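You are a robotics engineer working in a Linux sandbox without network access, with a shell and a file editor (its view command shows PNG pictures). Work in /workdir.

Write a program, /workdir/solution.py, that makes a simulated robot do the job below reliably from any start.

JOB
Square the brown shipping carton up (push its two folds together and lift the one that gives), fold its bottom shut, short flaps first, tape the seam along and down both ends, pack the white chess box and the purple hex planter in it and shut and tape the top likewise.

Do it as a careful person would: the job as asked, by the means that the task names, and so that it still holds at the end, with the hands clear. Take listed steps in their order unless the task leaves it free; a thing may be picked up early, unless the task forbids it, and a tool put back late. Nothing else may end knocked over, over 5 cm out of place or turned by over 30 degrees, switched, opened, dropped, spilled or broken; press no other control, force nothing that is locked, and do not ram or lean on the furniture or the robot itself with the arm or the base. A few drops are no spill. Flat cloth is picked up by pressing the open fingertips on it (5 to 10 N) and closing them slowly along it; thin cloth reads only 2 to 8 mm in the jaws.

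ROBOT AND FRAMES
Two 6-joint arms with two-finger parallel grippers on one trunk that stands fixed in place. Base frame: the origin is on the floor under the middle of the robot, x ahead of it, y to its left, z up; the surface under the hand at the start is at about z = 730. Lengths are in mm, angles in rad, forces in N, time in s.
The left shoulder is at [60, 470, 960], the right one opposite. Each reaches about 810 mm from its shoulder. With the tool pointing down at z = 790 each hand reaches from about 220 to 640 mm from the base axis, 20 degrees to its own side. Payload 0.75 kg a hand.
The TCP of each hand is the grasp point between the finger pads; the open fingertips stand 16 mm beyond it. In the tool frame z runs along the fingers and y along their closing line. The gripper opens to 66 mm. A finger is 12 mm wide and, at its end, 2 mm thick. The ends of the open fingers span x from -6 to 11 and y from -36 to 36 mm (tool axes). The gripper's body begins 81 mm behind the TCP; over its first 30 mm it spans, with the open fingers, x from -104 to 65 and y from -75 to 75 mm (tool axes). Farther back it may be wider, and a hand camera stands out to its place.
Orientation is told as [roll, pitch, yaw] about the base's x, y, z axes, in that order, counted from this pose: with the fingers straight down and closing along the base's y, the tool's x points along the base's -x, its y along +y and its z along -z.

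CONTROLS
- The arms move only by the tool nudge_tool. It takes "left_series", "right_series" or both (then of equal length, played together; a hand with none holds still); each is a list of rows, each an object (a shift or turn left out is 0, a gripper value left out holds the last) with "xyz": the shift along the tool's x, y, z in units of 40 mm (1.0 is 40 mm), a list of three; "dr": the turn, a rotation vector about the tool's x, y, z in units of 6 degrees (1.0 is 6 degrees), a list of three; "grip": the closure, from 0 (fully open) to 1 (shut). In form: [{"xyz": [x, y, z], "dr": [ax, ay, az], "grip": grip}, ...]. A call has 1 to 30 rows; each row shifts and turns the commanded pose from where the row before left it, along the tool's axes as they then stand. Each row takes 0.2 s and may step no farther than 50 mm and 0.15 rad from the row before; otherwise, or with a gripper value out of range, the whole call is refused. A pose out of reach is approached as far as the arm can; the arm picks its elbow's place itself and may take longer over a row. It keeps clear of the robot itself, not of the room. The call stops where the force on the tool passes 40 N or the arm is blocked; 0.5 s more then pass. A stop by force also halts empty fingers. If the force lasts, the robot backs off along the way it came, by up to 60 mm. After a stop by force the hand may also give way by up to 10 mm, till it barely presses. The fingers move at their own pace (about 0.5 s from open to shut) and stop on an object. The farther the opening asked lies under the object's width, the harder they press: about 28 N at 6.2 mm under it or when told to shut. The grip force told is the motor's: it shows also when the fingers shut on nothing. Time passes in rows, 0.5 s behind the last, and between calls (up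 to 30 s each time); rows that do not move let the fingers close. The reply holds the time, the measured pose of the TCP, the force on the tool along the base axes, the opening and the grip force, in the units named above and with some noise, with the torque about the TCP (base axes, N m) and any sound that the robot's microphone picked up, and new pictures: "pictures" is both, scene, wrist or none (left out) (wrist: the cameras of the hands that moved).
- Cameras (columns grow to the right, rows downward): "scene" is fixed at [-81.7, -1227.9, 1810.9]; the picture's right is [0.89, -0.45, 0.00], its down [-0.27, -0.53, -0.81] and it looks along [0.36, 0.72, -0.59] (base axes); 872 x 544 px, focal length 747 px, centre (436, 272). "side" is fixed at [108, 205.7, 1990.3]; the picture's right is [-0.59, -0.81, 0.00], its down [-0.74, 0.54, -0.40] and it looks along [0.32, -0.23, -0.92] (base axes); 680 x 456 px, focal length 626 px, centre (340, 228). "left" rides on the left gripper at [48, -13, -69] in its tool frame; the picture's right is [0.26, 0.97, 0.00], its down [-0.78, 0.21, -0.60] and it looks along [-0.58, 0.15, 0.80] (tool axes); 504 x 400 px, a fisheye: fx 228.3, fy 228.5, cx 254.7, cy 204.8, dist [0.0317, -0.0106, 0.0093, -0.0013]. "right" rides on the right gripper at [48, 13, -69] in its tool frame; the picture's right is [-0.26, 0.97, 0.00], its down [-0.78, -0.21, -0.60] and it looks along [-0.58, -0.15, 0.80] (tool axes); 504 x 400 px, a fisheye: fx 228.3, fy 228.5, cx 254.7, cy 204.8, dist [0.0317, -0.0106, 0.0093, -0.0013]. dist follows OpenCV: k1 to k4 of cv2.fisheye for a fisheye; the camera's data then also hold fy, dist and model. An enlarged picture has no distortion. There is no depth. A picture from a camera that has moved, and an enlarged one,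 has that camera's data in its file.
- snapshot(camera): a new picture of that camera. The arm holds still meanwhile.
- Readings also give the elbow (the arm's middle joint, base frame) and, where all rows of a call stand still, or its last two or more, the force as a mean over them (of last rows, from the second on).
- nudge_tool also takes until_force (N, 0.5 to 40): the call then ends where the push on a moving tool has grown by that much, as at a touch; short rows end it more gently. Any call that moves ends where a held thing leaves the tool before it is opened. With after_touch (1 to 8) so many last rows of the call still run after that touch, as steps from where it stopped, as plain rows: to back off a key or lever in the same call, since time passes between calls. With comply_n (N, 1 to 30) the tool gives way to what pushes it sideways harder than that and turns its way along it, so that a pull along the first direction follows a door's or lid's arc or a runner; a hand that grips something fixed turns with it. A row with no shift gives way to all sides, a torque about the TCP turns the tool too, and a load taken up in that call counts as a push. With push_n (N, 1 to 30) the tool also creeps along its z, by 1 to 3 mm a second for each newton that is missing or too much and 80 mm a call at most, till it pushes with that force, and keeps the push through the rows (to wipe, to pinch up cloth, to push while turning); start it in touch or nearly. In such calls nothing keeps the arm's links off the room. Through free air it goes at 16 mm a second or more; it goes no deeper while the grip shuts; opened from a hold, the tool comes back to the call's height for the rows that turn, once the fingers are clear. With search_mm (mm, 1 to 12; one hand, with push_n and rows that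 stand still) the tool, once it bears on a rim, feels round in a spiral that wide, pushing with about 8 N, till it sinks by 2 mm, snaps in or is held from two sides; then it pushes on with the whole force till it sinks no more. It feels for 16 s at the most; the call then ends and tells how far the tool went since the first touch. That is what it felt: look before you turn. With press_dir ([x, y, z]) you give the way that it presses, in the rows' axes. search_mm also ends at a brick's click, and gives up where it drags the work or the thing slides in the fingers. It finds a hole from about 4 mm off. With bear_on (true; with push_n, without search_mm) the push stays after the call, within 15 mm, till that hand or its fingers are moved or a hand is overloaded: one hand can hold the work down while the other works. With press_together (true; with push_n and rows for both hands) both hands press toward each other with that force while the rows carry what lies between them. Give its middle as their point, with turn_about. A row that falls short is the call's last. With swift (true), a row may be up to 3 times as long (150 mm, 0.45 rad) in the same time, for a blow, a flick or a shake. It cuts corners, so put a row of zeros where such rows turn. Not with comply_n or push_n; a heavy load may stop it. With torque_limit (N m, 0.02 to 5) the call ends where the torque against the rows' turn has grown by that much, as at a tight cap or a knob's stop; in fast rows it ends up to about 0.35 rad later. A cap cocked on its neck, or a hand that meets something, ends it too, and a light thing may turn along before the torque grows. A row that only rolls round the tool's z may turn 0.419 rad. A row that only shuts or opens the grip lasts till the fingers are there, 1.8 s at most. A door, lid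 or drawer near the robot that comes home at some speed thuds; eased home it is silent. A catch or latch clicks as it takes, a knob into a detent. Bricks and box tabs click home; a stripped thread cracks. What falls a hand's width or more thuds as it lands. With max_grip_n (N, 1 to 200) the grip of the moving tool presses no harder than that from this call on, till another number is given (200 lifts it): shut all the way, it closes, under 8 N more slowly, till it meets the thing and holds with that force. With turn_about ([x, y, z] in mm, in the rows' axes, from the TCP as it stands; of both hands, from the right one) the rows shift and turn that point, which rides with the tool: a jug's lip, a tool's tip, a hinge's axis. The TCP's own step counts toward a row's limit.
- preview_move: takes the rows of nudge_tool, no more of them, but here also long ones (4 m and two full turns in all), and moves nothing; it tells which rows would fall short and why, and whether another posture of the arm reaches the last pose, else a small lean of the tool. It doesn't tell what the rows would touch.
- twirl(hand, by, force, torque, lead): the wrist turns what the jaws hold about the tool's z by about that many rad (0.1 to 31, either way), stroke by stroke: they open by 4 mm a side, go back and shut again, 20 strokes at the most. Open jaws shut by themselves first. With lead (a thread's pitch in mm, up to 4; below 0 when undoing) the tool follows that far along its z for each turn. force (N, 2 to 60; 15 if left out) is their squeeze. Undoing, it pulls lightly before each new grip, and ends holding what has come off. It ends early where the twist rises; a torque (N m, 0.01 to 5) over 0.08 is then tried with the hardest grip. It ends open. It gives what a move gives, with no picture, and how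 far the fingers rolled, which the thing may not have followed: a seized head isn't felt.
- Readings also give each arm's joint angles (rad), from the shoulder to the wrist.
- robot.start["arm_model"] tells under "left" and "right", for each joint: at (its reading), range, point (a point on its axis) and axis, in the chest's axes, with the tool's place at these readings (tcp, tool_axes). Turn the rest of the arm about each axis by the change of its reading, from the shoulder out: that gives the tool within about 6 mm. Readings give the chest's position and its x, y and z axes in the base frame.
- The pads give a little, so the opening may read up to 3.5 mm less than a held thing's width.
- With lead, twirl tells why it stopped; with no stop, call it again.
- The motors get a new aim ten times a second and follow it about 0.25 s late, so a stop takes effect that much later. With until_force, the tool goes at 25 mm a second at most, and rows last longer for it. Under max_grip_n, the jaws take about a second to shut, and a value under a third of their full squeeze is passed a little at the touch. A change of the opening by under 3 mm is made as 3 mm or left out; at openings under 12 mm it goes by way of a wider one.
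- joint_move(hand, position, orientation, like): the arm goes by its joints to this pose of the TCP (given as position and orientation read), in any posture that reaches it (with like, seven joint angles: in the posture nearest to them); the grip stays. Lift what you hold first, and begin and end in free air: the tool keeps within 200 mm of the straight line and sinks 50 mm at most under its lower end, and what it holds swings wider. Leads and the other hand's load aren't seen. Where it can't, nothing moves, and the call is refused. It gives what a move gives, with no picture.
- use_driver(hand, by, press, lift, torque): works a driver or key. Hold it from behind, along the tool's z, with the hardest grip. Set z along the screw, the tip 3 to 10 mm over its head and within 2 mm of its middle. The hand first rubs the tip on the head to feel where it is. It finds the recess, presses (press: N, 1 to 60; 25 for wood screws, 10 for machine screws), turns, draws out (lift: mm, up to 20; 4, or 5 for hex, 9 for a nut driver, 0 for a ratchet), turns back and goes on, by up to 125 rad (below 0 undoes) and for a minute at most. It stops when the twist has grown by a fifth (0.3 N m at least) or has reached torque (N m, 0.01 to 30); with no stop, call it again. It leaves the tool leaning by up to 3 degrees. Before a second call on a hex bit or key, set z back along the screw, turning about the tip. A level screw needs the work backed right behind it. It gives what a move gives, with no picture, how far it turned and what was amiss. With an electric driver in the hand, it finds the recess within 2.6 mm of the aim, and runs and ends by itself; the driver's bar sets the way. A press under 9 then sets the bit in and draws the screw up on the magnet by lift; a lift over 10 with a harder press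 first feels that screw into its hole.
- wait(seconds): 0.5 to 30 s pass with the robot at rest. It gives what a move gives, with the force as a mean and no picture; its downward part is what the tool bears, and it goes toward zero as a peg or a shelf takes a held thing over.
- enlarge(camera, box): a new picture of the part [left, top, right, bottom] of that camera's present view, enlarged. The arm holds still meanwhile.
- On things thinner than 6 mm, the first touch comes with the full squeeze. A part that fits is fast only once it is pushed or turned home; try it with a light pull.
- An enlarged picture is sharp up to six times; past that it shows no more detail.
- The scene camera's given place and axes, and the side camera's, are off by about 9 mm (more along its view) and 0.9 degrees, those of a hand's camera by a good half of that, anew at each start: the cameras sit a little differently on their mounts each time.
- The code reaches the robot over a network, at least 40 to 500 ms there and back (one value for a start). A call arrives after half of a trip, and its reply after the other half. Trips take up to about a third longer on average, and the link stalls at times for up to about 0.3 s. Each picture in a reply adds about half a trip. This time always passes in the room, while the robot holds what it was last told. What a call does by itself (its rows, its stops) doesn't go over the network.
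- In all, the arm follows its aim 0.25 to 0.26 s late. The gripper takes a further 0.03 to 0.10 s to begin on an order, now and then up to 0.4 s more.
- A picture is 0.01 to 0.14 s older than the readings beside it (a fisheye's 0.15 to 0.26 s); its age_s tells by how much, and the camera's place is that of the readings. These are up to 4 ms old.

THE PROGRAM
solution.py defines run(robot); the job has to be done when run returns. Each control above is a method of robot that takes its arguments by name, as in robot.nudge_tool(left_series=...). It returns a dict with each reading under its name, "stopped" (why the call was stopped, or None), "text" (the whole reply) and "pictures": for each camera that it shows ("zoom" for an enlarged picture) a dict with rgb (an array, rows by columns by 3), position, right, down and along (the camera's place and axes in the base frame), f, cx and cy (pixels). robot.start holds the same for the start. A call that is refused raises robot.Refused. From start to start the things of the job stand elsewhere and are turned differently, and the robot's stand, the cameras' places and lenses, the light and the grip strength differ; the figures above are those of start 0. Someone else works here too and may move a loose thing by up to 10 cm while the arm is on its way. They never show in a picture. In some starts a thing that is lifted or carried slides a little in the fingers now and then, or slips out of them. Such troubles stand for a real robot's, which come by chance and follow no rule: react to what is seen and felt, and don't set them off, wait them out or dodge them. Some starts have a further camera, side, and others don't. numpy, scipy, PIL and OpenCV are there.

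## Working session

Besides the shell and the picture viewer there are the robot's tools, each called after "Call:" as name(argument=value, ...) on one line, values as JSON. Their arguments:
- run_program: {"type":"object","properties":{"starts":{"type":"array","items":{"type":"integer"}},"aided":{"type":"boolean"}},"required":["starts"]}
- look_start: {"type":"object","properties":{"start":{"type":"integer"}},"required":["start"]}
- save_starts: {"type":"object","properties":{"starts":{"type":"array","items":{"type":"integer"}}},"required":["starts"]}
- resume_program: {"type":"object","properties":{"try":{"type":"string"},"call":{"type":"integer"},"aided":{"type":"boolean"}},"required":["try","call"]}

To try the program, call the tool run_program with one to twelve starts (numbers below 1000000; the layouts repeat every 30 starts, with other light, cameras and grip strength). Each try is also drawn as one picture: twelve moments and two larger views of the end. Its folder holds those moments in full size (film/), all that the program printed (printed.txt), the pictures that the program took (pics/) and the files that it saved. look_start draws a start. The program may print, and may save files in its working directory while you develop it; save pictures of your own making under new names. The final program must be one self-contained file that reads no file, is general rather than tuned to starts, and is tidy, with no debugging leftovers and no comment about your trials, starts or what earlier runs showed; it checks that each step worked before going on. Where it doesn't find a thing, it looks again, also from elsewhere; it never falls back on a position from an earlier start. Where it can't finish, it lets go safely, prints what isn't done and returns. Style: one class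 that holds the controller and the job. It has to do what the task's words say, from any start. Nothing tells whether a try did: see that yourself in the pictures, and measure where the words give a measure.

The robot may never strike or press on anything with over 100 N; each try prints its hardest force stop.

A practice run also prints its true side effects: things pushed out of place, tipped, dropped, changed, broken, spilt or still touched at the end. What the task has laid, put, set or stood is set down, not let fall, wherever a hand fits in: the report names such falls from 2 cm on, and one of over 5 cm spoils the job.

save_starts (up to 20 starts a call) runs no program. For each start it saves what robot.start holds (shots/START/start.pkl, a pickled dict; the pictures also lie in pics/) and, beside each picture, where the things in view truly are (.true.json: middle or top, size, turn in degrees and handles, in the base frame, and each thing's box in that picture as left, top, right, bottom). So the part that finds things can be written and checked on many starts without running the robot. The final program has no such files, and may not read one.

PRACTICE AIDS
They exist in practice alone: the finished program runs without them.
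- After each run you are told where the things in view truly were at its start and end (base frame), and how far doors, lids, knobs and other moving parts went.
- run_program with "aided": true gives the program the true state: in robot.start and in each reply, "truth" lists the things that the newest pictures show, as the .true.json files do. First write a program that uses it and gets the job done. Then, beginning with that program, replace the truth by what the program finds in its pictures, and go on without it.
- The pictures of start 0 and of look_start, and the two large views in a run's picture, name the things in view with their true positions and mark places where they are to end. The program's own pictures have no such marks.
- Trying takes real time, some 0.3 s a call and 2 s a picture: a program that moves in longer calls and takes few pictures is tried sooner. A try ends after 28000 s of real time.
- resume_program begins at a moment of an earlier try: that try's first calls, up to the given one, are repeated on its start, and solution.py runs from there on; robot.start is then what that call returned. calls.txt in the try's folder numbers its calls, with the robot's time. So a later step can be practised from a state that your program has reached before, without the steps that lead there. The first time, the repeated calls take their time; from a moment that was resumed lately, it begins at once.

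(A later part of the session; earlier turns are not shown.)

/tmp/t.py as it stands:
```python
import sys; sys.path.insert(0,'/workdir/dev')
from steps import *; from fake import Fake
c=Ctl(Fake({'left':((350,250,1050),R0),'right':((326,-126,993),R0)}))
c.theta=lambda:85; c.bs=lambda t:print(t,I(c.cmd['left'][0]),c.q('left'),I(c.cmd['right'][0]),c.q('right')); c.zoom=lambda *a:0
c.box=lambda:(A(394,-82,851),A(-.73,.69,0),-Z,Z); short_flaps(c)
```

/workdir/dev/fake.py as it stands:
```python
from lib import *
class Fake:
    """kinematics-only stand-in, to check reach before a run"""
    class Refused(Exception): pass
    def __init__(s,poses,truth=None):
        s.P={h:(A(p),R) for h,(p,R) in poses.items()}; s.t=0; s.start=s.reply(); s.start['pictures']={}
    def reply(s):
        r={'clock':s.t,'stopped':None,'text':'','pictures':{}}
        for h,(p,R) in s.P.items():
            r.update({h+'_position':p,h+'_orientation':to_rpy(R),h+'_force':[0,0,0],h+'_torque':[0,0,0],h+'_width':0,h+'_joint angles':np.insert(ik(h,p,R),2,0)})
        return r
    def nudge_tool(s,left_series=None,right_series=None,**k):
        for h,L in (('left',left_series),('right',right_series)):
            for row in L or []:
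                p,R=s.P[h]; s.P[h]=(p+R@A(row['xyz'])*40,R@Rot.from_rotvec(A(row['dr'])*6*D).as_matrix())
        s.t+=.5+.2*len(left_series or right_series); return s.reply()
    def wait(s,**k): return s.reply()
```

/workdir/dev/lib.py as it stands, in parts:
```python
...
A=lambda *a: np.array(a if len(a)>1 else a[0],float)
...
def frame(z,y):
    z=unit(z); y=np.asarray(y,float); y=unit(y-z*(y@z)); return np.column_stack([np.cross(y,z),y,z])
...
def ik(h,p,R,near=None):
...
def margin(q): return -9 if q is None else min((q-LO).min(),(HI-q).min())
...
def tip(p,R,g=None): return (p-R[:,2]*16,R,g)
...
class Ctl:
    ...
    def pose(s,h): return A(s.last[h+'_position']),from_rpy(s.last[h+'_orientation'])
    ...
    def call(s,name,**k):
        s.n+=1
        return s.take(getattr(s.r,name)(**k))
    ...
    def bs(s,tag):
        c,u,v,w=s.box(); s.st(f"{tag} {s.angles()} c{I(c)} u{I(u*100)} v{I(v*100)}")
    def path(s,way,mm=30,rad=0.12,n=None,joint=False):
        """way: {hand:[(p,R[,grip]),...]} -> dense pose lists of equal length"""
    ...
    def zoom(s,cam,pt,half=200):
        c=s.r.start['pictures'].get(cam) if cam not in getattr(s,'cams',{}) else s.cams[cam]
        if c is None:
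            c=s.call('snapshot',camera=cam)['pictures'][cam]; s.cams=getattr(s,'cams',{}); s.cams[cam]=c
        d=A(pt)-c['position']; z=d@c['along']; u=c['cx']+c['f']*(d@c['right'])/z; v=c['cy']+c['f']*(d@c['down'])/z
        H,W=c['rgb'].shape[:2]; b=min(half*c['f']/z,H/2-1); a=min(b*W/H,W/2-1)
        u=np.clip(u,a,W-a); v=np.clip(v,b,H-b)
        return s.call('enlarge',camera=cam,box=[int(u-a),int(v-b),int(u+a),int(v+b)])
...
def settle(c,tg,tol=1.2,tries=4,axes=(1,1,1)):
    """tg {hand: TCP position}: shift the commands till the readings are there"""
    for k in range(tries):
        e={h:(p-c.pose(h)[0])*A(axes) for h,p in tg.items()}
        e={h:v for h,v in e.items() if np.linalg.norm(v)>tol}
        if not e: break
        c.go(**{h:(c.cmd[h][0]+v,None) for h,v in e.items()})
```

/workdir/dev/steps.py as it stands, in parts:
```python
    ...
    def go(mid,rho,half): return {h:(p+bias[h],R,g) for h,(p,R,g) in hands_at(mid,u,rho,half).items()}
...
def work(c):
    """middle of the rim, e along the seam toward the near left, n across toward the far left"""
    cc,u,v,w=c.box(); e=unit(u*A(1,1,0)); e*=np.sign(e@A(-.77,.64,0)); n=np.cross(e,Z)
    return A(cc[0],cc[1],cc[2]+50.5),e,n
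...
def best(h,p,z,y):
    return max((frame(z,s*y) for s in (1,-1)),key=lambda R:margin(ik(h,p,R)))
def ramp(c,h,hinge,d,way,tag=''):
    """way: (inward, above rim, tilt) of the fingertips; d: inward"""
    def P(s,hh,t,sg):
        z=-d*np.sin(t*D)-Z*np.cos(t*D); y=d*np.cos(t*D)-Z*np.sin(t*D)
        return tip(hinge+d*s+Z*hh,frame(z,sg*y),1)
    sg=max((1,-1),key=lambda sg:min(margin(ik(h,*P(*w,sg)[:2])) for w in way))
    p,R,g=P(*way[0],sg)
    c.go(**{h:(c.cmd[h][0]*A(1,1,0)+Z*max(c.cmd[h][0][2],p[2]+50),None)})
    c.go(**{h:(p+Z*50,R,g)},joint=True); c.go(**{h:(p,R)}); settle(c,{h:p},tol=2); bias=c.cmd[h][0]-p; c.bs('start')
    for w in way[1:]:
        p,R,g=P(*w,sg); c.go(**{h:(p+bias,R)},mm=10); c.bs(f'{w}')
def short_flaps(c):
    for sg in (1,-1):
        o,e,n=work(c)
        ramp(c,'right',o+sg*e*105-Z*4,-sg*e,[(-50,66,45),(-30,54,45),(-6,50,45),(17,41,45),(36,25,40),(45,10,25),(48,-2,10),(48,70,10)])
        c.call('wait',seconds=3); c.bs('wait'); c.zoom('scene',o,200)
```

```bash
cd /workdir; tools/lg; head -50 runs/027_start2/calls.txt | tr '\n' ';'
```

```text
[8 t=27.1] start w2 B[0 0 0 0] T[0 ? 0 0] c(386,-146,736) u(-14,-99,0) v(99,-14,0) |l p(412,40,750) e(3,1,0) F(-5,7,10) |r p(401,-7,854) e(-10,7,-15) F(-2,-1,-4) 
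[9 t=28.5] (-30, 54, 45) w2 B[0 0 0 0] T[0 ? 0 0] c(386,-146,736) u(-14,-99,0) v(99,-14,0) |l p(412,40,750) e(3,1,0) F(-4,7,8) |r p(403,-23,846) e(-6,10,-12) F(8,8,-4) 
[10 t=29.9] (-6, 50, 45) w2 B[0 0 0 0] T[0 ? 0 0] c(386,-146,736) u(-14,-99,0) v(99,-14,0) |l p(412,40,750) e(3,1,0) F(-3,7,10) |r p(400,-47,844) e(-5,10,-9) F(8,8,-4) 
[11 t=31.3] (17, 41, 45) w2 B[0 0 0 0] T[0 ? 0 0] c(386,-146,736) u(-14,-99,0) v(99,-14,0) |l p(412,40,750) e(3,1,0) F(-4,6,9) |r p(398,-70,837) e(-5,10,-7) F(7,7,-4) 
[12 t=32.7] (36, 25, 40) w2 B[0 0 0 0] T[0 ? 0 0] c(386,-146,736) u(-14,-99,0) v(99,-14,0) |l p(412,40,750) e(3,1,0) F(-4,6,10) |r p(394,-87,822) e(-6,11,-7) F(7,7,-6) 
[13 t=34.1] (45, 10, 25) w2 B[0 0 0 0] T[0 ? 0 0] c(386,-146,736) u(-14,-99,0) v(99,-14,0) |l p(412,40,750) e(3,1,0) F(-4,7,9) |r p(395,-98,817) e(-4,5,1) F(-7,-7,1) 
[14 t=35.5] (48, -2, 10) w2 B[0 0 0 0] T[0 ? 0 0] c(386,-146,736) u(-14,-99,0) v(99,-14,0) |l p(412,40,750) e(3,1,0) F(-3,6,9) |r p(396,-96,805) e(-3,6,0) F(-8,-8,2) 
[15 t=37.9] (48, 70, 10) w2 B[0 0 0 0] T[0 ? 0 0] c(386,-146,736) u(-14,-99,0) v(99,-14,0) |l p(412,40,750) e(3,1,0) F(-4,6,9) |r p(395,-99,865) e(-5,3,-13) F(1,-1,-6) 
[16 t=41.7] wait w2 B[0 0 0 0] T[0 ? 0 0] c(386,-146,736) u(-14,-99,0) v(99,-14,0) |l p(412,40,750) e(3,1,0) F(-4,6,9) |r p(395,-98,866) e(-5,4,-12) F(3,1,-4) 
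[25 t=51.6] start w2 B[0 0 0 0] T[0 ? 0 0] c(386,-146,736) u(-14,-99,0) v(99,-14,0) |l p(412,40,750) e(3,1,0) F(-2,6,10) |r p(364,-291,860) e(-5,7,-7) F(-2,0,-5) 
[26 t=53.0] (-30, 54, 45) w2 B[0 0 0 0] T[0 ? 0 0] c(386,-146,736) u(-14,-99,0) v(99,-14,0) |l p(412,40,750) e(3,1,0) F(-4,6,10) |r p(370,-272,856) e(-2,6,1) F(-6,-8,2) 
[27 t=54.4] (-6, 50, 45) w2 B[0 0 0 0] T[0 ? 0 0] c(386,-146,736) u(-14,-99,0) v(99,-14,0) |l p(412,40,750) e(3,1,0) F(-4,6,9) |r p(374,-248,851) e(-1,6,1) F(-7,-8,2) 
[28 t=55.8] (17, 41, 45) w2 B[0 0 0 0] T[0 ? 0 0] c(386,-146,736) u(-14,-99,0) v(99,-14,0) |l p(412,40,750) e(3,1,0) F(-3,5,9) |r p(378,-226,843) e(-1,6,1) F(-7,-10,2) 
[29 t=57.2] (36, 25, 40) w2 B[0 0 0 0] T[0 ? 0 0] c(386,-146,736) u(-14,-99,0) v(99,-14,0) |l p(412,40,750) e(3,1,0) F(-2,5,10) |r p(381,-209,828) e(0,5,2) F(-6,-8,2) 
[30 t=58.6] (45, 10, 25) w2 B[0 0 0 0] T[0 ? 0 0] c(386,-146,736) u(-14,-99,0) v(99,-14,0) |l p(412,40,750) e(3,1,0) F(-2,6,9) |r p(379,-200,807) e(-3,9,-6) F(8,9,-4) 
[31 t=60.0] (48, -2, 10) w2 B[0 0 0 0] T[0 ? 0 0] c(386,-146,736) u(-14,-99,0) v(99,-14,0) |l p(412,40,750) e(3,1,0) F(-3,6,9) |r p(378,-201,797) e(-3,8,-6) F(7,8,-4) 
[32 t=62.4] (48, 70, 10) w2 B[0 0 0 0] T[0 ? 0 0] c(386,-146,736) u(-14,-99,0) v(99,-14,0) |l p(412,40,750) e(3,1,0) F(-4,6,9) |r p(374,-203,866) e(-7,6,-9) F(0,0,-5) 
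[33 t=66.2] wait w2 B[0 0 0 0] T[0 ? 0 0] c(386,-146,736) u(-14,-99,0) v(99,-14,0) |l p(412,40,750) e(3,1,0) F(-3,6,10) |r p(375,-203,867) e(-6,6,-8) F(-1,1,-5) 
1 3.3 s nudge_tool;2 4.5 s nudge_tool;3 5.5 s nudge_tool;4 6.5 s nudge_tool;5 7.6 s nudge_tool;6 8.6 s nudge_tool;7 9.6 s nudge_tool;8 10.6 s nudge_tool;9 11.6 s nudge_tool;10 12.6 s nudge_tool;11 13.6 s nudge_tool;12 14.7 s nudge_tool;13 15.7 s nudge_tool;14 16.7 s nudge_tool;15 17.7 s nudge_tool;16 18.7 s nudge_tool;17 19.9 s nudge_tool;18 21.1 s nudge_tool;19 22.5 s nudge_tool;20 23.9 s nudge_tool;21 26.1 s nudge_tool;22 28.3 s nudge_tool;23 30.3 s nudge_tool;24 31.9 s nudge_tool;25 35.1 s nudge_tool;26 36.7 s nudge_tool;27 38.1 s nudge_tool;28 39.5 s nudge_tool;29 40.9 s nudge_tool;30 42.4 s nudge_tool;31 42.6 s enlarge;32 46.0 s nudge_tool;33 48.6 s nudge_tool;34 52.4 s wait;35 52.7 s snapshot;36 55.5 s nudge_tool;37 58.5 s nudge_tool;38 60.3 s nudge_tool;39 61.3 s nudge_tool;40 63.3 s nudge_tool;41 64.7 s nudge_tool;42 69.0 s nudge_tool;43 72.5 s nudge_tool;44 75.4 s nudge_tool;45 77.2 s nudge_tool;46 78.4 s nudge_tool;47 80.0 s nudge_tool;48 80.2 s snapshot;49 80.7 s enlarge;50 87.7 s nudge_tool;
```

Call:
resume_program(try="027_start2", call=47, aided=true)

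```text
start 2: the program ran to its end; ended at 125 s after 28 calls; force stops 0; side effects: none; picture: runs/029_start2/film.png
truly, at the start (base frame, mm): brown shipping carton middle [385.0, -88.0, 732.0], turned -100.0 degrees; white chess box middle [536.0, 98.0, 749.0], turned -46.0 degrees; brown shipping carton inside top [341.0, -80.0, 803.0], turned -100.0 degrees; purple hex planter middle [477.0, 228.0, 751.0], turned -63.0 degrees; brown shipping carton back wall middle [361.0, -225.0, 741.0], turned to 178.0 degrees (shut 90.0, open 0.0); brown shipping carton back bottom flap middle [276.0, -211.0, 741.0], turned to 0.0 degrees (shut 90.0, open 0.0); brown shipping carton back top flap middle [447.0, -240.0, 741.0], turned to 0.0 degrees (shut 90.0, open 0.0); brown shipping carton right bottom flap middle [274.0, -246.0, 734.0], turned to -0.0 degrees (shut 90.0, open 0.0); brown shipping carton left wall middle [391.0, -53.0, 738.0], turned to 2.0 degrees (shut 90.0, open 0.0); brown shipping carton front bottom flap middle [300.0, -73.0, 732.0], turned to 0.0 degrees (shut 90.0, open 0.0); brown shipping carton front top flap middle [470.0, -102.0, 732.0], turned to 0.0 degrees (shut 90.0, open 0.0); brown shipping carton left bottom flap middle [310.0, -39.0, 738.0], turned to 0.0 degrees (shut 90.0, open 0.0); brown shipping carton left top flap middle [472.0, -67.0, 738.0], turned to 0.0 degrees (shut 90.0, open 0.0); carton leaflet middle [779.0, -173.0, 863.0], turned -94.0 degrees
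truly, at the end (base frame, mm): brown shipping carton middle [439.0, -28.0, 851.0], turned 134.0 degrees; white chess box middle [541.0, 104.0, 749.0], turned -41.0 degrees; brown shipping carton inside top [388.0, -78.0, 896.0], turned 134.0 degrees; purple hex planter middle [477.0, 228.0, 751.0], turned -63.0 degrees; brown shipping carton left bottom flap middle [446.0, -137.0, 928.0], turned to 32.8 degrees (shut 90.0, open 0.0); brown shipping carton left wall middle [459.0, -152.0, 851.0], turned to 86.1 degrees (shut 90.0, open 0.0); brown shipping carton back bottom flap middle [329.0, -122.0, 938.0], turned to -1.5 degrees (shut 90.0, open 0.0); brown shipping carton front bottom flap middle [440.0, -28.0, 938.0], turned to -1.5 degrees (shut 90.0, open 0.0); brown shipping carton back wall middle [330.0, -122.0, 851.0], turned to 93.9 degrees (shut 90.0, open 0.0); brown shipping carton right bottom flap middle [325.0, -16.0, 926.0], turned to 39.6 degrees (shut 90.0, open 0.0); brown shipping carton left top flap middle [458.0, -151.0, 769.0], turned to 1.3 degrees (shut 90.0, open 0.0); brown shipping carton right wall middle [310.0, 1.0, 851.0], turned to 86.1 degrees (shut 90.0, open 0.0); brown shipping carton front top flap middle [438.0, -29.0, 765.0], turned to 1.4 degrees (shut 90.0, open 0.0); brown shipping carton back top flap middle [329.0, -122.0, 765.0], turned to -1.3 degrees (shut 90.0, open 0.0); brown shipping carton right top flap middle [310.0, 2.0, 769.0], turned to 0.0 degrees (shut 90.0, open 0.0); carton leaflet middle [779.0, -173.0, 863.0], turned -94.0 degrees
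truly, parts that move: brown shipping carton back wall turns from 90 (shut) to 0 (open) degrees: 178 at the start, 92.9 to 178 on the way, 93.9 at the end; brown shipping carton back bottom flap turns from 90 (shut) to 0 (open) degrees: 0 at the start, -11.4 to 1.5 on the way, -1.5 at the end; brown shipping carton back top flap turns from 90 (shut) to 0 (open) degrees: 0 at the start, -4.3 to 2.3 on the way, -1.3 at the end; brown shipping carton right bottom flap turns from 90 (shut) to 0 (open) degrees: -0 at the start, -0 to 80.1 on the way, 39.6 at the end; brown shipping carton left wall turns from 90 (shut) to 0 (open) degrees: 2 at the start, 2 to 87.1 on the way, 86.1 at the end; brown shipping carton front bottom flap turns from 90 (shut) to 0 (open) degrees: 0 at the start, -2.5 to 0 on the way, -1.5 at the end; brown shipping carton front top flap turns from 90 (shut) to 0 (open) degrees: 0 at the start, 0 to 7 on the way, 1.4 at the end; brown shipping carton left bottom flap turns from 90 (shut) to 0 (open) degrees: 0 at the start, 0 to 65.2 on the way, 32.8 at the end
```

```bash
cd /workdir; cat > tools/lg <<'E'
#!/usr/bin/env python3
"""log of a run, with the numbers of calls.txt"""
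import sys,glob,re
d=sorted(glob.glob('/workdir/runs/'+(sys.argv[1] if len(sys.argv)>1 else '')+'*'))[-1]
T=[(float(l.split()[1]),l.split()[0]) for l in open(d+'/calls.txt') if l[:1].isdigit()]
print(d)
for l in open(d+'/log.txt'):
    m=re.match(r'\[\d+ t=([\d.]+)\]',l)
    if m and T: l='['+min(T,key=lambda x:abs(x[0]-float(m.group(1))))[1]+' '+m.group(1)+']'+l[m.end():]
    print(l.rstrip())
E
tools/lg | sed 's/|l p[^|]*//'
```

```text
/workdir/runs/029_start2
[52 87.7] start w82 B[0 -0 0 1] T[1 0 1 0] c(394,-82,851) u(-73,69,0) v(0,0,-100) |r p(291,17,975) e(-2,4,17) F(1,2,3)
[53 89.1] (-30, 54, 45) w82 B[0 -0 0 1] T[1 0 1 0] c(394,-82,851) u(-73,69,0) v(0,0,-100) |r p(306,5,963) e(-1,6,17) F(1,2,4)
[54 90.5] (-6, 50, 45) w82 B[0 4 0 1] T[1 0 1 0] c(404,-90,851) u(-72,69,0) v(0,0,-100) |r p(320,-8,962) e(-4,9,20) F(-1,0,4)
[55 92.0] (17, 41, 45) w83 B[0 17 0 1] T[1 0 3 0] c(406,-90,851) u(-72,69,0) v(0,0,-100) |r p(332,-20,960) e(-9,13,27) F(-4,0,9)
[56 93.4] (36, 25, 40) w84 B[0 41 0 -2] T[1 0 6 -1] c(409,-87,851) u(-72,69,0) v(0,0,-100) |r p(354,-36,946) e(-1,9,27) F(1,0,11)
[57 94.8] (45, 10, 25) w86 B[0 61 0 -2] T[1 0 1 0] c(406,-90,851) u(-71,71,0) v(0,0,-100) |r p(357,-40,922) e(-1,9,17) F(-1,-1,6)
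[58 96.2] (48, -2, 10) w87 B[0 80 0 -2] T[1 0 0 2] c(404,-92,851) u(-70,72,0) v(0,0,-100) |r p(359,-41,917) e(2,8,23) F(-6,-7,7)
[59 98.6] (48, 70, 10) w85 B[0 40 0 -2] T[1 0 0 2] c(409,-104,851) u(-70,71,0) v(0,0,-100) |r p(357,-46,964) e(0,2,-2) F(1,0,-6)
[60 102.4] wait w85 B[0 40 0 -2] T[1 0 0 2] c(409,-104,851) u(-70,71,0) v(0,0,-100) |r p(357,-46,966) e(-1,3,-1) F(2,0,-4)
[66 109.4] start w85 B[0 40 0 -2] T[1 0 0 2] c(409,-104,851) u(-70,71,0) v(0,0,-100) |r p(511,-206,975) e(-2,8,16) F(1,1,4)
[67 110.8] (-30, 54, 45) w85 B[7 40 0 -2] T[1 0 0 1] c(409,-103,851) u(-71,71,0) v(0,0,-100) |r p(504,-199,971) e(5,1,24) F(0,-4,9)
[68 112.2] (-6, 50, 45) w86 B[27 40 0 -2] T[1 0 0 2] c(408,-104,851) u(-71,71,0) v(0,0,-100) |r p(488,-182,964) e(5,1,22) F(-1,-4,6)
[69 113.6] (17, 41, 45) w87 B[44 40 0 -2] T[1 0 0 2] c(403,-99,851) u(-70,71,0) v(0,0,-100) |r p(471,-166,952) e(5,1,19) F(-2,-5,5)
[70 115.1] (36, 25, 40) w87 B[56 40 0 -2] T[1 0 0 2] c(398,-95,851) u(-70,71,0) v(0,0,-100) |r p(459,-154,936) e(6,-1,18) F(-2,-6,4)
[71 116.6] (45, 10, 25) w86 B[60 40 -1 -2] T[1 0 4 -2] c(400,-90,851) u(-70,71,0) v(0,0,-100) |r p(461,-153,931) e(12,-4,25) F(2,-3,11)
[72 118.0] (48, -2, 10) w86 B[65 40 -2 -2] T[1 0 7 -4] c(402,-87,851) u(-70,71,0) v(0,0,-100) |r p(464,-155,926) e(14,-4,31) F(-2,-7,16) a4
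[73 120.4] (48, 70, 10) w86 B[33 40 -2 -2] T[1 0 1 -1] c(384,-75,851) u(-70,72,0) v(0,0,-100) |r p(450,-149,966) e(0,1,-1) F(0,0,-5)
[74 124.2] wait w86 B[33 40 -2 -2] T[1 0 1 -1] c(384,-75,851) u(-70,72,0) v(0,0,-100) |r p(450,-148,968) e(0,2,1) F(0,0,-4)
```

```bash
cd /workdir
cat >> dev/steps.py <<'E'
def crimp(c,h,hinge,d):
    def P(s,hh,g,sg): return tip(hinge+d*s+Z*hh,frame(-Z,sg*d),g)
    sg=max((1,-1),key=lambda sg:margin(ik(h,*P(0,0,0,sg)[:2])))
    p,R,g=P(0,70,0,sg)
    c.go(**{h:(c.cmd[h][0]*A(1,1,0)+Z*max(c.cmd[h][0][2],p[2]+30),None)})
    c.go(**{h:(p+Z*30,R,g)},joint=True); c.go(**{h:(p,R)}); settle(c,{h:p},tol=2); bias=c.cmd[h][0]-p; c.bs('start')
    for w in ((4,40,0),(14,20,0),(22,0,0),(18,-20,0),(10,-32,.25),(6,-32,.5),(3,-32,.7),(2,-32,.85),(8,-32,0),(8,70,0)):
        p,R,g=P(*w,sg); c.go(**{h:(p+bias,R,g)},mm=10); c.bs(f"{w} {c.last[h+'_width']:.0f} {c.last[h+'_grip_force']:.0f}")
E
cat > solution.py <<'E'
import sys; sys.path.insert(0,'/workdir/dev')
from steps import *
def run(robot):
    c=Ctl(robot); c.call('snapshot',camera='side')
    for sg in (-1,1):
        o,e,n=work(c); crimp(c,'right',o+sg*e*105-Z*4,-sg*e)
    c.zoom('scene',o,200)
E
```

```text
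(no output)
```

Call:
resume_program(try="029_start2", call=74, aided=true)

```text
start 2: the program ran to its end; ended at 167 s after 33 calls; force stops 0; side effects: none; picture: runs/030_start2/film.png
truly, at the start (base frame, mm): brown shipping carton middle [385.0, -88.0, 732.0], turned -100.0 degrees; white chess box middle [536.0, 98.0, 749.0], turned -46.0 degrees; brown shipping carton inside top [341.0, -80.0, 803.0], turned -100.0 degrees; purple hex planter middle [477.0, 228.0, 751.0], turned -63.0 degrees; brown shipping carton back wall middle [361.0, -225.0, 741.0], turned to 178.0 degrees (shut 90.0, open 0.0); brown shipping carton back bottom flap middle [276.0, -211.0, 741.0], turned to 0.0 degrees (shut 90.0, open 0.0); brown shipping carton back top flap middle [447.0, -240.0, 741.0], turned to 0.0 degrees (shut 90.0, open 0.0); brown shipping carton right bottom flap middle [274.0, -246.0, 734.0], turned to -0.0 degrees (shut 90.0, open 0.0); brown shipping carton left wall middle [391.0, -53.0, 738.0], turned to 2.0 degrees (shut 90.0, open 0.0); brown shipping carton front bottom flap middle [300.0, -73.0, 732.0], turned to 0.0 degrees (shut 90.0, open 0.0); brown shipping carton front top flap middle [470.0, -102.0, 732.0], turned to 0.0 degrees (shut 90.0, open 0.0); brown shipping carton left bottom flap middle [310.0, -39.0, 738.0], turned to 0.0 degrees (shut 90.0, open 0.0); brown shipping carton left top flap middle [472.0, -67.0, 738.0], turned to 0.0 degrees (shut 90.0, open 0.0); carton leaflet middle [779.0, -173.0, 863.0], turned -94.0 degrees
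truly, at the end (base frame, mm): brown shipping carton middle [444.0, -29.0, 851.0], turned 133.0 degrees; white chess box middle [541.0, 104.0, 749.0], turned -41.0 degrees; brown shipping carton inside top [391.0, -78.0, 896.0], turned 133.0 degrees; purple hex planter middle [477.0, 228.0, 751.0], turned -63.0 degrees; brown shipping carton right bottom flap middle [339.0, -24.0, 906.0], turned to 78.2 degrees (shut 90.0, open 0.0); brown shipping carton back bottom flap middle [333.0, -123.0, 938.0], turned to -1.5 degrees (shut 90.0, open 0.0); brown shipping carton right wall middle [316.0, 3.0, 851.0], turned to 87.2 degrees (shut 90.0, open 0.0); brown shipping carton front bottom flap middle [444.0, -29.0, 938.0], turned to -1.4 degrees (shut 90.0, open 0.0); brown shipping carton back wall middle [334.0, -122.0, 851.0], turned to 92.8 degrees (shut 90.0, open 0.0); brown shipping carton left bottom flap middle [453.0, -143.0, 931.0], turned to 22.7 degrees (shut 90.0, open 0.0); brown shipping carton right top flap middle [316.0, 3.0, 769.0], turned to -0.0 degrees (shut 90.0, open 0.0); brown shipping carton left wall middle [461.0, -154.0, 851.0], turned to 87.2 degrees (shut 90.0, open 0.0); brown shipping carton back top flap middle [334.0, -122.0, 765.0], turned to 0.7 degrees (shut 90.0, open 0.0); brown shipping carton front top flap middle [443.0, -30.0, 765.0], turned to 1.0 degrees (shut 90.0, open 0.0); brown shipping carton left top flap middle [461.0, -153.0, 769.0], turned to 1.2 degrees (shut 90.0, open 0.0)
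truly, parts that move: brown shipping carton back wall turns from 90 (shut) to 0 (open) degrees: 178 at the start, 92.3 to 178 on the way, 92.8 at the end; brown shipping carton back bottom flap turns from 90 (shut) to 0 (open) degrees: 0 at the start, -3 to 1.3 on the way, -1.5 at the end; brown shipping carton back top flap turns from 90 (shut) to 0 (open) degrees: 0 at the start, -4.3 to 2.3 on the way, 0.7 at the end; brown shipping carton right bottom flap turns from 90 (shut) to 0 (open) degrees: -0 at the start, -0 to 151.2 on the way, 78.2 at the end; brown shipping carton left wall turns from 90 (shut) to 0 (open) degrees: 2 at the start, 2 to 87.7 on the way, 87.2 at the end; brown shipping carton front bottom flap turns from 90 (shut) to 0 (open) degrees: 0 at the start, -2.5 to 0 on the way, -1.4 at the end; brown shipping carton front top flap turns from 90 (shut) to 0 (open) degrees: 0 at the start, 0 to 7 on the way, 1 at the end; brown shipping carton left bottom flap turns from 90 (shut) to 0 (open) degrees: 0 at the start, 0 to 65.2 on the way, 22.7 at the end
```

```bash
cd /workdir; tools/lg | sed 's/|l p[^|]*//'
```

```text
/workdir/runs/030_start2
[81 131.0] start w86 B[33 40 -2 -2] T[1 0 1 -1] c(384,-75,851) u(-70,72,0) v(0,0,-100) |r p(457,-152,984) e(-3,2,5) F(-6,-5,-5)
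[82 132.6] (4, 40, 0) 66 1 w86 B[42 40 -2 -2] T[1 0 1 -1] c(386,-77,854) u(-70,72,2) v(-1,2,-100) |r p(457,-147,963) e(0,4,14) F(6,6,6)
[83 134.0] (14, 20, 0) 66 0 w86 B[33 40 -1 -2] T[1 0 1 -1] c(385,-77,851) u(-70,72,0) v(0,0,-100) |r p(453,-142,946) e(3,2,17) F(2,0,4)
[84 135.4] (22, 0, 0) 66 0 w86 B[33 40 -1 -2] T[1 0 1 -1] c(385,-77,851) u(-70,72,0) v(0,0,-100) |r p(447,-135,926) e(3,3,16) F(2,0,3)
[85 136.8] (18, -20, 0) 66 0 w86 B[33 40 -1 -2] T[1 0 1 -1] c(385,-77,851) u(-70,72,0) v(0,0,-100) |r p(448,-134,906) e(1,7,17) F(1,1,3)
[86 138.0] (10, -32, 0.25) 50 0 w86 B[32 40 -1 -2] T[1 0 1 -1] c(382,-73,851) u(-70,71,0) v(0,0,-100) |r p(454,-140,894) e(1,7,16) F(0,2,4)
[87 139.0] (6, -32, 0.5) 32 0 w86 B[26 40 -1 -2] T[1 0 1 -1] c(382,-77,852) u(-72,70,1) v(-1,1,-100) |r p(455,-142,892) e(-1,8,14) F(3,3,3)
[88 140.1] (3, -32, 0.7) 22 8 w85 B[18 40 -1 -1] T[1 0 1 -0] c(382,-80,854) u(-72,69,3) v(-2,2,-100) |r p(459,-148,894) e(2,4,17) F(-5,-4,7)
[89 141.1] (2, -32, 0.85) 11 7 w84 B[7 40 -1 -2] T[1 0 1 -0] c(383,-77,851) u(-71,70,0) v(0,0,-100) |r p(462,-150,898) e(4,3,20) F(-4,-4,8)
[90 142.1] (8, -32, 0) 66 0 w83 B[22 40 -1 -2] T[1 0 1 -0] c(388,-80,857) u(-69,72,6) v(-4,5,-100) |r p(456,-142,895) e(2,6,18) F(-1,-2,4)
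[91 145.1] (8, 70, 0) 66 0 w84 B[23 40 -1 -2] T[1 0 1 -0] c(389,-77,851) u(-68,73,0) v(0,0,-100) |r p(452,-147,978) e(-2,1,-2) F(0,0,-6)
[95 150.7] start w84 B[23 40 -1 -2] T[1 0 1 -0] c(389,-77,851) u(-68,73,0) v(0,0,-100) |r p(316,1,985) e(-3,4,1) F(10,19,3)
[96 152.2] (4, 40, 0) 66 0 w84 B[23 40 -1 -2] T[1 0 1 -0] c(389,-77,851) u(-68,73,0) v(0,0,-100) |r p(319,-1,958) e(-2,5,5) F(8,17,4)
[97 153.7] (14, 20, 0) 66 0 w85 B[23 57 -1 -3] T[1 0 1 -0] c(390,-79,851) u(-67,74,0) v(0,0,-100) |r p(325,-7,944) e(-4,7,10) F(6,15,6)
[98 155.1] (22, 0, 0) 66 0 w87 B[23 78 -1 -2] T[1 0 1 -0] c(389,-80,851) u(-66,75,0) v(0,0,-100) |r p(331,-12,927) e(-3,7,14) F(5,11,5)
[99 156.5] (18, -20, 0) 66 0 w87 B[23 95 -1 -2] T[1 0 2 -0] c(390,-79,851) u(-66,75,0) v(0,0,-100) |r p(332,-12,914) e(1,5,21) F(1,2,7)
[100 157.7] (10, -32, 0.25) 50 0 w87 B[23 109 -1 -2] T[1 0 2 -0] c(387,-73,851) u(-66,75,0) v(0,0,-100) |r p(333,-10,902) e(7,1,21) F(1,0,7)
[101 159.2] (6, -32, 0.5) 34 3 w87 B[23 117 -1 -2] T[1 -0 2 0] c(388,-74,851) u(-66,75,0) v(0,0,-100) |r p(332,-8,901) e(9,0,19) F(-5,-11,4)
[102 160.2] (3, -32, 0.7) 22 6 w87 B[23 128 -1 -2] T[1 -0 1 0] c(390,-76,851) u(-66,75,0) v(0,0,-100) |r p(330,-6,901) e(8,-1,19) F(-5,-12,4)
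[103 161.2] (2, -32, 0.85) 11 9 w88 B[23 151 -1 -2] T[1 -0 1 0] c(392,-77,851) u(-67,74,0) v(0,0,-100) |r p(327,-4,901) e(7,1,19) F(-5,-11,4)
[104 162.7] (8, -32, 0) 66 0 w87 B[23 121 -1 -2] T[1 -0 1 0] c(391,-76,851) u(-67,74,0) v(0,0,-100) |r p(325,-3,897) e(0,6,16) F(0,1,4)
[105 165.7] (8, 70, 0) 66 0 w87 B[23 78 -1 -2] T[1 -0 1 1] c(389,-76,851) u(-68,73,0) v(0,0,-100) |r p(324,-10,980) e(-1,-1,-3) F(0,-1,-5)
```

```bash
cd /workdir
cat >> dev/steps.py <<'E'
def long_flaps(c,way=((-35,48),(0,46),(20,44),(38,36),(50,18),(52,4),(52,-6),(52,70))):
    o,e,n=work(c)
    zl=-e*np.sin(.6)-Z*np.cos(.6); RL=best('left',o+n*70,zl,np.cross(zl,n))
    zr=(n*.25+e*.45-Z); RR=best('right',o-n*70,zr,np.cross(zr,n))
    def P(s,h): return {'left':tip(o+n*(76-s)+Z*h+e*20,RL,1),'right':tip(o-n*(76-s)+Z*h-e*20,RR,1)}
    c.go(right=(c.cmd['right'][0]*A(1,1,0)+Z*1030,None))
    c.go(**P(-45,110),joint=True); c.go(**P(*way[0])); settle(c,{h:t[0] for h,t in P(*way[0]).items()},tol=2); c.bs('start')
    bias={h:c.cmd[h][0]-t[0] for h,t in P(*way[0]).items()}
    for w in way[1:]:
        c.go(**{h:(t[0]+bias[h],t[1]) for h,t in P(*w).items()},mm=10); c.bs(f'{w}')
        if w==way[-2]: c.zoom('scene',o,200); c.zoom('side',o,200)
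E
cat > solution.py <<'E'
import sys; sys.path.insert(0,'/workdir/dev')
from steps import *
def run(robot):
    c=Ctl(robot); c.call('snapshot',camera='side'); long_flaps(c)
E
sed -i 's/short_flaps(c)/long_flaps(c)/; s/(326,-126,993)/(450,-148,968)/' /tmp/t.py; python3 /tmp/t.py; rm -f log.txt
```

```text
start (449,19,963) [ 0.88  0.48  1.33 -0.11  0.74 -1.39] (334,-183,964) [ 0.58  0.08  1.88  0.52  1.1  -0.4 ]
(0, 46) (425,-7,961) [ 0.95  0.5   1.3  -0.16  0.76 -1.29] (359,-158,962) [ 0.6   0.19  1.74  0.51  1.12 -0.36]
(20, 44) (411,-21,959) [ 0.99  0.52  1.27 -0.19  0.77 -1.24] (372,-143,960) [ 0.61  0.25  1.66  0.5   1.14 -0.34]
(38, 36) (399,-34,951) [ 1.03  0.54  1.26 -0.22  0.76 -1.18] (385,-130,952) [ 0.62  0.31  1.59  0.5   1.13 -0.33]
(50, 18) (391,-43,933) [ 1.05  0.57  1.27 -0.25  0.73 -1.14] (393,-122,934) [ 0.63  0.37  1.56  0.51  1.1  -0.35]
(52, 4) (389,-45,919) [ 1.06  0.59  1.29 -0.26  0.7  -1.12] (394,-120,920) [ 0.63  0.39  1.58  0.52  1.07 -0.37]
(52, -6) (389,-45,909) [ 1.06  0.6   1.31 -0.27  0.67 -1.11] (394,-120,910) [ 0.63  0.41  1.59  0.53  1.05 -0.38]
(52, 70) (389,-45,985) [ 1.06  0.53  1.16 -0.22  0.88 -1.18] (394,-120,986) [ 0.63  0.33  1.45  0.48  1.24 -0.27]
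```

Call:
resume_program(try="029_start2", call=74, aided=true)

```text
start 2: the program ran to its end; ended at 151 s after 18 calls; force stops 1, the hardest at 43 N; side effects: none; picture: runs/031_start2/film.png
truly, at the start (base frame, mm): brown shipping carton middle [385.0, -88.0, 732.0], turned -100.0 degrees; white chess box middle [536.0, 98.0, 749.0], turned -46.0 degrees; brown shipping carton inside top [341.0, -80.0, 803.0], turned -100.0 degrees; purple hex planter middle [477.0, 228.0, 751.0], turned -63.0 degrees; brown shipping carton back wall middle [361.0, -225.0, 741.0], turned to 178.0 degrees (shut 90.0, open 0.0); brown shipping carton back bottom flap middle [276.0, -211.0, 741.0], turned to 0.0 degrees (shut 90.0, open 0.0); brown shipping carton back top flap middle [447.0, -240.0, 741.0], turned to 0.0 degrees (shut 90.0, open 0.0); brown shipping carton right bottom flap middle [274.0, -246.0, 734.0], turned to -0.0 degrees (shut 90.0, open 0.0); brown shipping carton left wall middle [391.0, -53.0, 738.0], turned to 2.0 degrees (shut 90.0, open 0.0); brown shipping carton front bottom flap middle [300.0, -73.0, 732.0], turned to 0.0 degrees (shut 90.0, open 0.0); brown shipping carton front top flap middle [470.0, -102.0, 732.0], turned to 0.0 degrees (shut 90.0, open 0.0); brown shipping carton left bottom flap middle [310.0, -39.0, 738.0], turned to 0.0 degrees (shut 90.0, open 0.0); brown shipping carton left top flap middle [472.0, -67.0, 738.0], turned to 0.0 degrees (shut 90.0, open 0.0); carton leaflet middle [779.0, -173.0, 863.0], turned -94.0 degrees
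truly, at the end (base frame, mm): brown shipping carton middle [457.0, 1.0, 851.0], turned 160.0 degrees; white chess box middle [541.0, 104.0, 749.0], turned -41.0 degrees; brown shipping carton inside top [432.0, -67.0, 896.0], turned 160.0 degrees; purple hex planter middle [477.0, 228.0, 751.0], turned -63.0 degrees; brown shipping carton back bottom flap middle [404.0, -132.0, 938.0], turned to 1.5 degrees (shut 90.0, open 0.0); brown shipping carton front bottom flap middle [456.0, 0.0, 938.0], turned to 1.1 degrees (shut 90.0, open 0.0); brown shipping carton back wall middle [403.0, -133.0, 851.0], turned to 92.0 degrees (shut 90.0, open 0.0); brown shipping carton right bottom flap middle [351.0, -38.0, 926.0], turned to 39.4 degrees (shut 90.0, open 0.0); brown shipping carton left bottom flap middle [513.0, -95.0, 928.0], turned to 32.6 degrees (shut 90.0, open 0.0); brown shipping carton right wall middle [330.0, -30.0, 851.0], turned to 88.0 degrees (shut 90.0, open 0.0); brown shipping carton left wall middle [531.0, -102.0, 851.0], turned to 88.0 degrees (shut 90.0, open 0.0); brown shipping carton back top flap middle [403.0, -133.0, 765.0], turned to -0.7 degrees (shut 90.0, open 0.0); brown shipping carton front top flap middle [456.0, 0.0, 765.0], turned to 1.6 degrees (shut 90.0, open 0.0); brown shipping carton right top flap middle [330.0, -29.0, 769.0], turned to 0.0 degrees (shut 90.0, open 0.0); brown shipping carton left top flap middle [530.0, -102.0, 769.0], turned to 1.3 degrees (shut 90.0, open 0.0); carton leaflet middle [779.0, -173.0, 863.0], turned -94.0 degrees
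truly, parts that move: brown shipping carton back wall turns from 90 (shut) to 0 (open) degrees: 178 at the start, 90 to 178 on the way, 92 at the end; brown shipping carton back bottom flap turns from 90 (shut) to 0 (open) degrees: 0 at the start, -1.5 to 3.3 on the way, 1.5 at the end; brown shipping carton back top flap turns from 90 (shut) to 0 (open) degrees: 0 at the start, -4.8 to 0 on the way, -0.7 at the end; brown shipping carton right bottom flap turns from 90 (shut) to 0 (open) degrees: -0 at the start, -0 to 39.7 on the way, 39.4 at the end; brown shipping carton left wall turns from 90 (shut) to 0 (open) degrees: 2 at the start, 2 to 90 on the way, 88 at the end; brown shipping carton front bottom flap turns from 90 (shut) to 0 (open) degrees: 0 at the start, -1.5 to 3.5 on the way, 1.1 at the end; brown shipping carton front top flap turns from 90 (shut) to 0 (open) degrees: 0 at the start, 0 to 5.2 on the way, 1.6 at the end; brown shipping carton left bottom flap turns from 90 (shut) to 0 (open) degrees: 0 at the start, 0 to 32.9 on the way, 32.6 at the end
```

```bash
cd /workdir; tools/lg; tools/mont.py L zoom -c 2 -w 640
```

```text
/workdir/runs/031_start2
[81 135.5] start w86 B[33 40 -2 -2] T[1 0 1 -1] c(384,-75,851) u(-70,72,0) v(0,0,-100) |l p(444,24,964) e(1,4,-1) F(-8,10,-1) |r p(321,-173,964) e(1,2,13) F(1,1,4)
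[82 137.1] (0, 46) w85 B[33 40 0 -1] T[1 0 3 -0] c(384,-77,851) u(-72,69,0) v(0,0,-100) |l p(427,7,964) e(9,12,0) F(-5,12,0) |r p(344,-156,958) e(-1,-5,10) F(-10,-12,1)
[83 138.5] (20, 44) w90 B[33 40 4 3] T[1 0 0 -1] c(413,-81,851) u(-89,46,0) v(0,0,-100) |l p(426,2,964) e(23,21,3) F(-2,14,2) |r p(358,-145,952) e(-1,-8,5) F(-12,-14,-2)
[84 139.7] (38, 36) w90 B[33 40 4 3] T[1 0 3 -3] c(423,-73,851) u(-88,48,0) v(0,0,-100) |l p(437,9,964) e(47,40,11) F(0,24,7) a5 |r p(369,-138,945) e(-3,-14,6) F(-19,-23,3)
[85 141.1] (50, 18) w90 B[33 40 4 3] T[1 0 5 -5] c(434,-72,851) u(-89,45,0) v(0,0,-100) |l p(446,10,964) e(64,50,29) F(4,23,20) a7 |r p(381,-138,928) e(0,-22,7) F(-22,-29,9)
[86 142.6] (52, 4) w90 B[33 40 3 3] T[1 0 2 -1] c(441,-71,851) u(-90,43,0) v(0,0,-100) |l p(452,13,966) e(0,0,0) F(-6,8,-1) |r p(388,-139,916) e(0,0,0) F(4,3,0) stopped in row 2 (left hand): the arm was blocked (hand on something outside); the command
[87 145.7] (52, -6) w90 B[33 40 3 3] T[1 0 2 -1] c(444,-71,851) u(-91,42,0) v(0,0,-100) |l p(456,12,965) e(0,0,0) F(-6,9,-2) |r p(390,-139,908) e(0,0,0) F(-1,-1,0) stopped in row 11 (left hand): the force on the tool passed its limit at 43 N (the reading
[92 150.7] (52, 70) w88 B[33 39 1 2] T[1 0 2 -1] c(430,-66,852) u(-94,34,0) v(0,0,-100) |l p(448,14,990) e(0,0,0) F(-7,9,-3) |r p(389,-144,943) e(0,0,0) F(1,1,1) stopped in row 10 (left hand): the arm was blocked (hand on something outside); the comman
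/workdir/runs/031_start2 2 (1280, 429)
```

View /workdir/view/a.png

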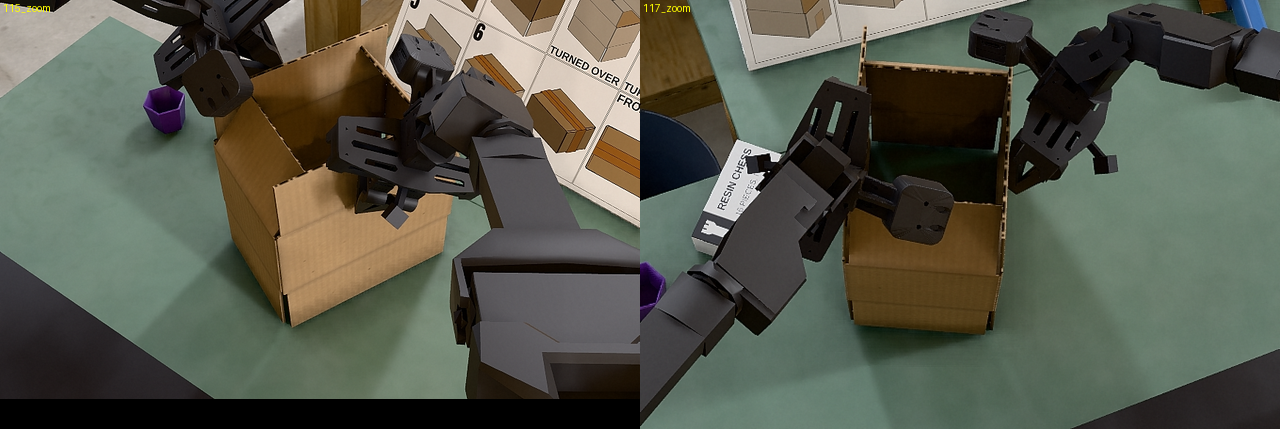

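```bash
cd /workdir
cat >> dev/lib.py <<'E'
def follow(c,way,tag='',lim=22,tol=3,again=1,mm=12,show=True,**kw):
    """way: list of {hand: (p,R,grip)}; the commands lead by what the readings lag"""
    c.bias=getattr(c,'bias',{})
    for i,w in enumerate(way):
        for k in range(again+1):
            r=c.go(**{h:(t[0]+c.bias.get(h,0),)+tuple(t[1:]) for h,t in w.items()},mm=mm,**kw)
            err=0
            for h,t in w.items():
                e=t[0]-c.pose(h)[0]; b=c.bias.get(h,0)+.9*e; err=max(err,np.linalg.norm(e))
                c.bias[h]=b*min(1,lim/max(np.linalg.norm(b),1e-6))
            if err<tol or r['stopped']: break
        if show: c.bs(f"{tag}{i} err{err:.0f} "+' '.join(f"w{c.last[h+'_width']:.0f}/{c.last[h+'_grip_force']:.0f}" for h in w))
        if r['stopped']: return False
    return True
E
python3 - <<'E'
s=open('dev/steps.py').read()
a=s.index('def ramp('); b=s.index('def long_flaps(')
s=s[:a]+'''def fold(c,h,hinge,d,deep=-22,last=.87):
    """way: (inward, above hinge, tilt, grip) of the inner fingertip; d: inward"""
    def P(s,hh,t,g,sg):
        z=-d*np.sin(t*D)-Z*np.cos(t*D); y=d*np.cos(t*D)-Z*np.sin(t*D)
        return {h:tip(hinge+d*s+Z*hh-y*33*(1-g),frame(z,sg*y),g)}
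    way=[(-48,66,45,0),(-28,53,45,0),(-8,47,45,0),(16,38,45,0),(36,22,38,0),(45,5,22,0),(40,-10,8,0),(32,deep,0,0),(20,deep,0,.45),(8,deep,0,.75),(5,deep,0,last)]
    sg=max((1,-1),key=lambda sg:min(margin(ik(h,*P(*w,sg)[h][:2])) for w in way))
    p,R,g=P(*way[0],sg)[h]; c.bias={}
    c.go(**{h:(c.cmd[h][0]*A(1,1,0)+Z*max(c.cmd[h][0][2],p[2]+30),None)})
    c.go(**{h:(p+Z*40,R,g)},joint=True)
    follow(c,[P(*w,sg) for w in way],'fold',again=0)
    c.go(**{h:(None,None,.5)}); c.go(**{h:(c.cmd[h][0]+Z*115,None)}); c.bs('free')
def short_flaps(c):
    for sg,deep,last in ((1,-22,.87),(-1,-22,1)):
        o,e,n=work(c); fold(c,'right',o+sg*e*105-Z*4,-sg*e,deep,last)
'''+s[b:]
a=s.index('def long_flaps(')
s=s[:a]+'''def long_flaps(c,way=((-35,48),(0,48),(20,46),(38,36),(48,20),(52,4),(50,-8))):
    o,e,n=work(c)
    zl=-e*np.sin(.6)-Z*np.cos(.6)-n*.2; RL=best('left',o+n*70,zl,np.cross(zl,n))
    zr=(n*.35+e*.35-Z); RR=best('right',o-n*70,zr,np.cross(zr,n))
    def P(s,h): return {'left':tip(o+n*(76-s)+Z*h-e*8,RL,1),'right':tip(o-n*(76-s)+Z*h+e*4,RR,1)}
    c.go(right=(c.cmd['right'][0]*A(1,1,0)+Z*1030,None)); c.bias={}
    c.go(**P(-45,110),joint=True)
    follow(c,[P(*w) for w in way],'long',again=0)
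    c.zoom('scene',o,200); c.zoom('side',o,200)
    follow(c,[P(45,70)],'off',again=0)
'''
open('dev/steps.py','w').write(s)
E
cat > solution.py <<'E'
import sys; sys.path.insert(0,'/workdir/dev')
from steps import *
def run(robot):
    c=Ctl(robot); c.call('snapshot',camera='side'); short_flaps(c); long_flaps(c)
E
sed -i "s/h+'_width':0,/h+'_width':0,h+'_grip_force':0,/" dev/fake.py
sed -i 's/long_flaps(c)/short_flaps(c); long_flaps(c)/' /tmp/t.py; python3 /tmp/t.py | tail -12; rm -f log.txt
```

```text
fold8 err0 w0/0 (350,250,1050) [ 0.65  0.01  1.59 -0.    1.54  0.65] (469,-153,892) [ 0.66  0.64  1.18  0.    1.32 -0.15]
fold9 err0 w0/0 (350,250,1050) [ 0.65  0.01  1.59 -0.    1.54  0.65] (470,-154,892) [ 0.66  0.64  1.18  0.    1.32 -0.16]
fold10 err0 w0/0 (350,250,1050) [ 0.65  0.01  1.59 -0.    1.54  0.65] (467,-151,892) [ 0.67  0.64  1.19  0.    1.32 -0.15]
free (350,250,1050) [ 0.65  0.01  1.59 -0.    1.54  0.65] (467,-151,1006) [ 0.67  0.6   0.86  0.    1.68 -0.15]
long0 err0 w0/0 w0/0 (472,2,962) [ 0.79  0.58  1.16  0.25  0.8  -1.71] (315,-167,964) [ 0.69 -0.    1.98  0.45  0.92 -0.3 ]
long1 err0 w0/0 w0/0 (448,-24,962) [ 0.86  0.59  1.15  0.19  0.8  -1.62] (339,-142,964) [ 0.71  0.1   1.84  0.44  0.95 -0.27]
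long2 err0 w0/0 w0/0 (434,-38,960) [ 0.9   0.6   1.14  0.16  0.79 -1.57] (353,-127,962) [ 0.71  0.17  1.76  0.43  0.96 -0.25]
long3 err0 w0/0 w0/0 (422,-52,950) [ 0.93  0.62  1.14  0.14  0.77 -1.52] (365,-114,952) [ 0.72  0.23  1.7   0.44  0.95 -0.25]
long4 err0 w0/0 w0/0 (415,-59,934) [ 0.95  0.64  1.15  0.13  0.72 -1.5 ] (372,-107,936) [ 0.72  0.28  1.69  0.45  0.92 -0.27]
long5 err0 w0/0 w0/0 (412,-62,918) [ 0.96  0.66  1.18  0.13  0.68 -1.5 ] (375,-104,920) [ 0.72  0.32  1.69  0.46  0.88 -0.29]
long6 err0 w0/0 w0/0 (413,-60,906) [ 0.96  0.67  1.2   0.14  0.65 -1.51] (373,-105,908) [ 0.72  0.33  1.72  0.47  0.85 -0.31]
off0 err0 w0/0 w0/0 (417,-57,984) [ 0.95  0.61  1.05  0.12  0.87 -1.49] (370,-109,986) [ 0.72  0.22  1.6   0.41  1.05 -0.2 ]
```

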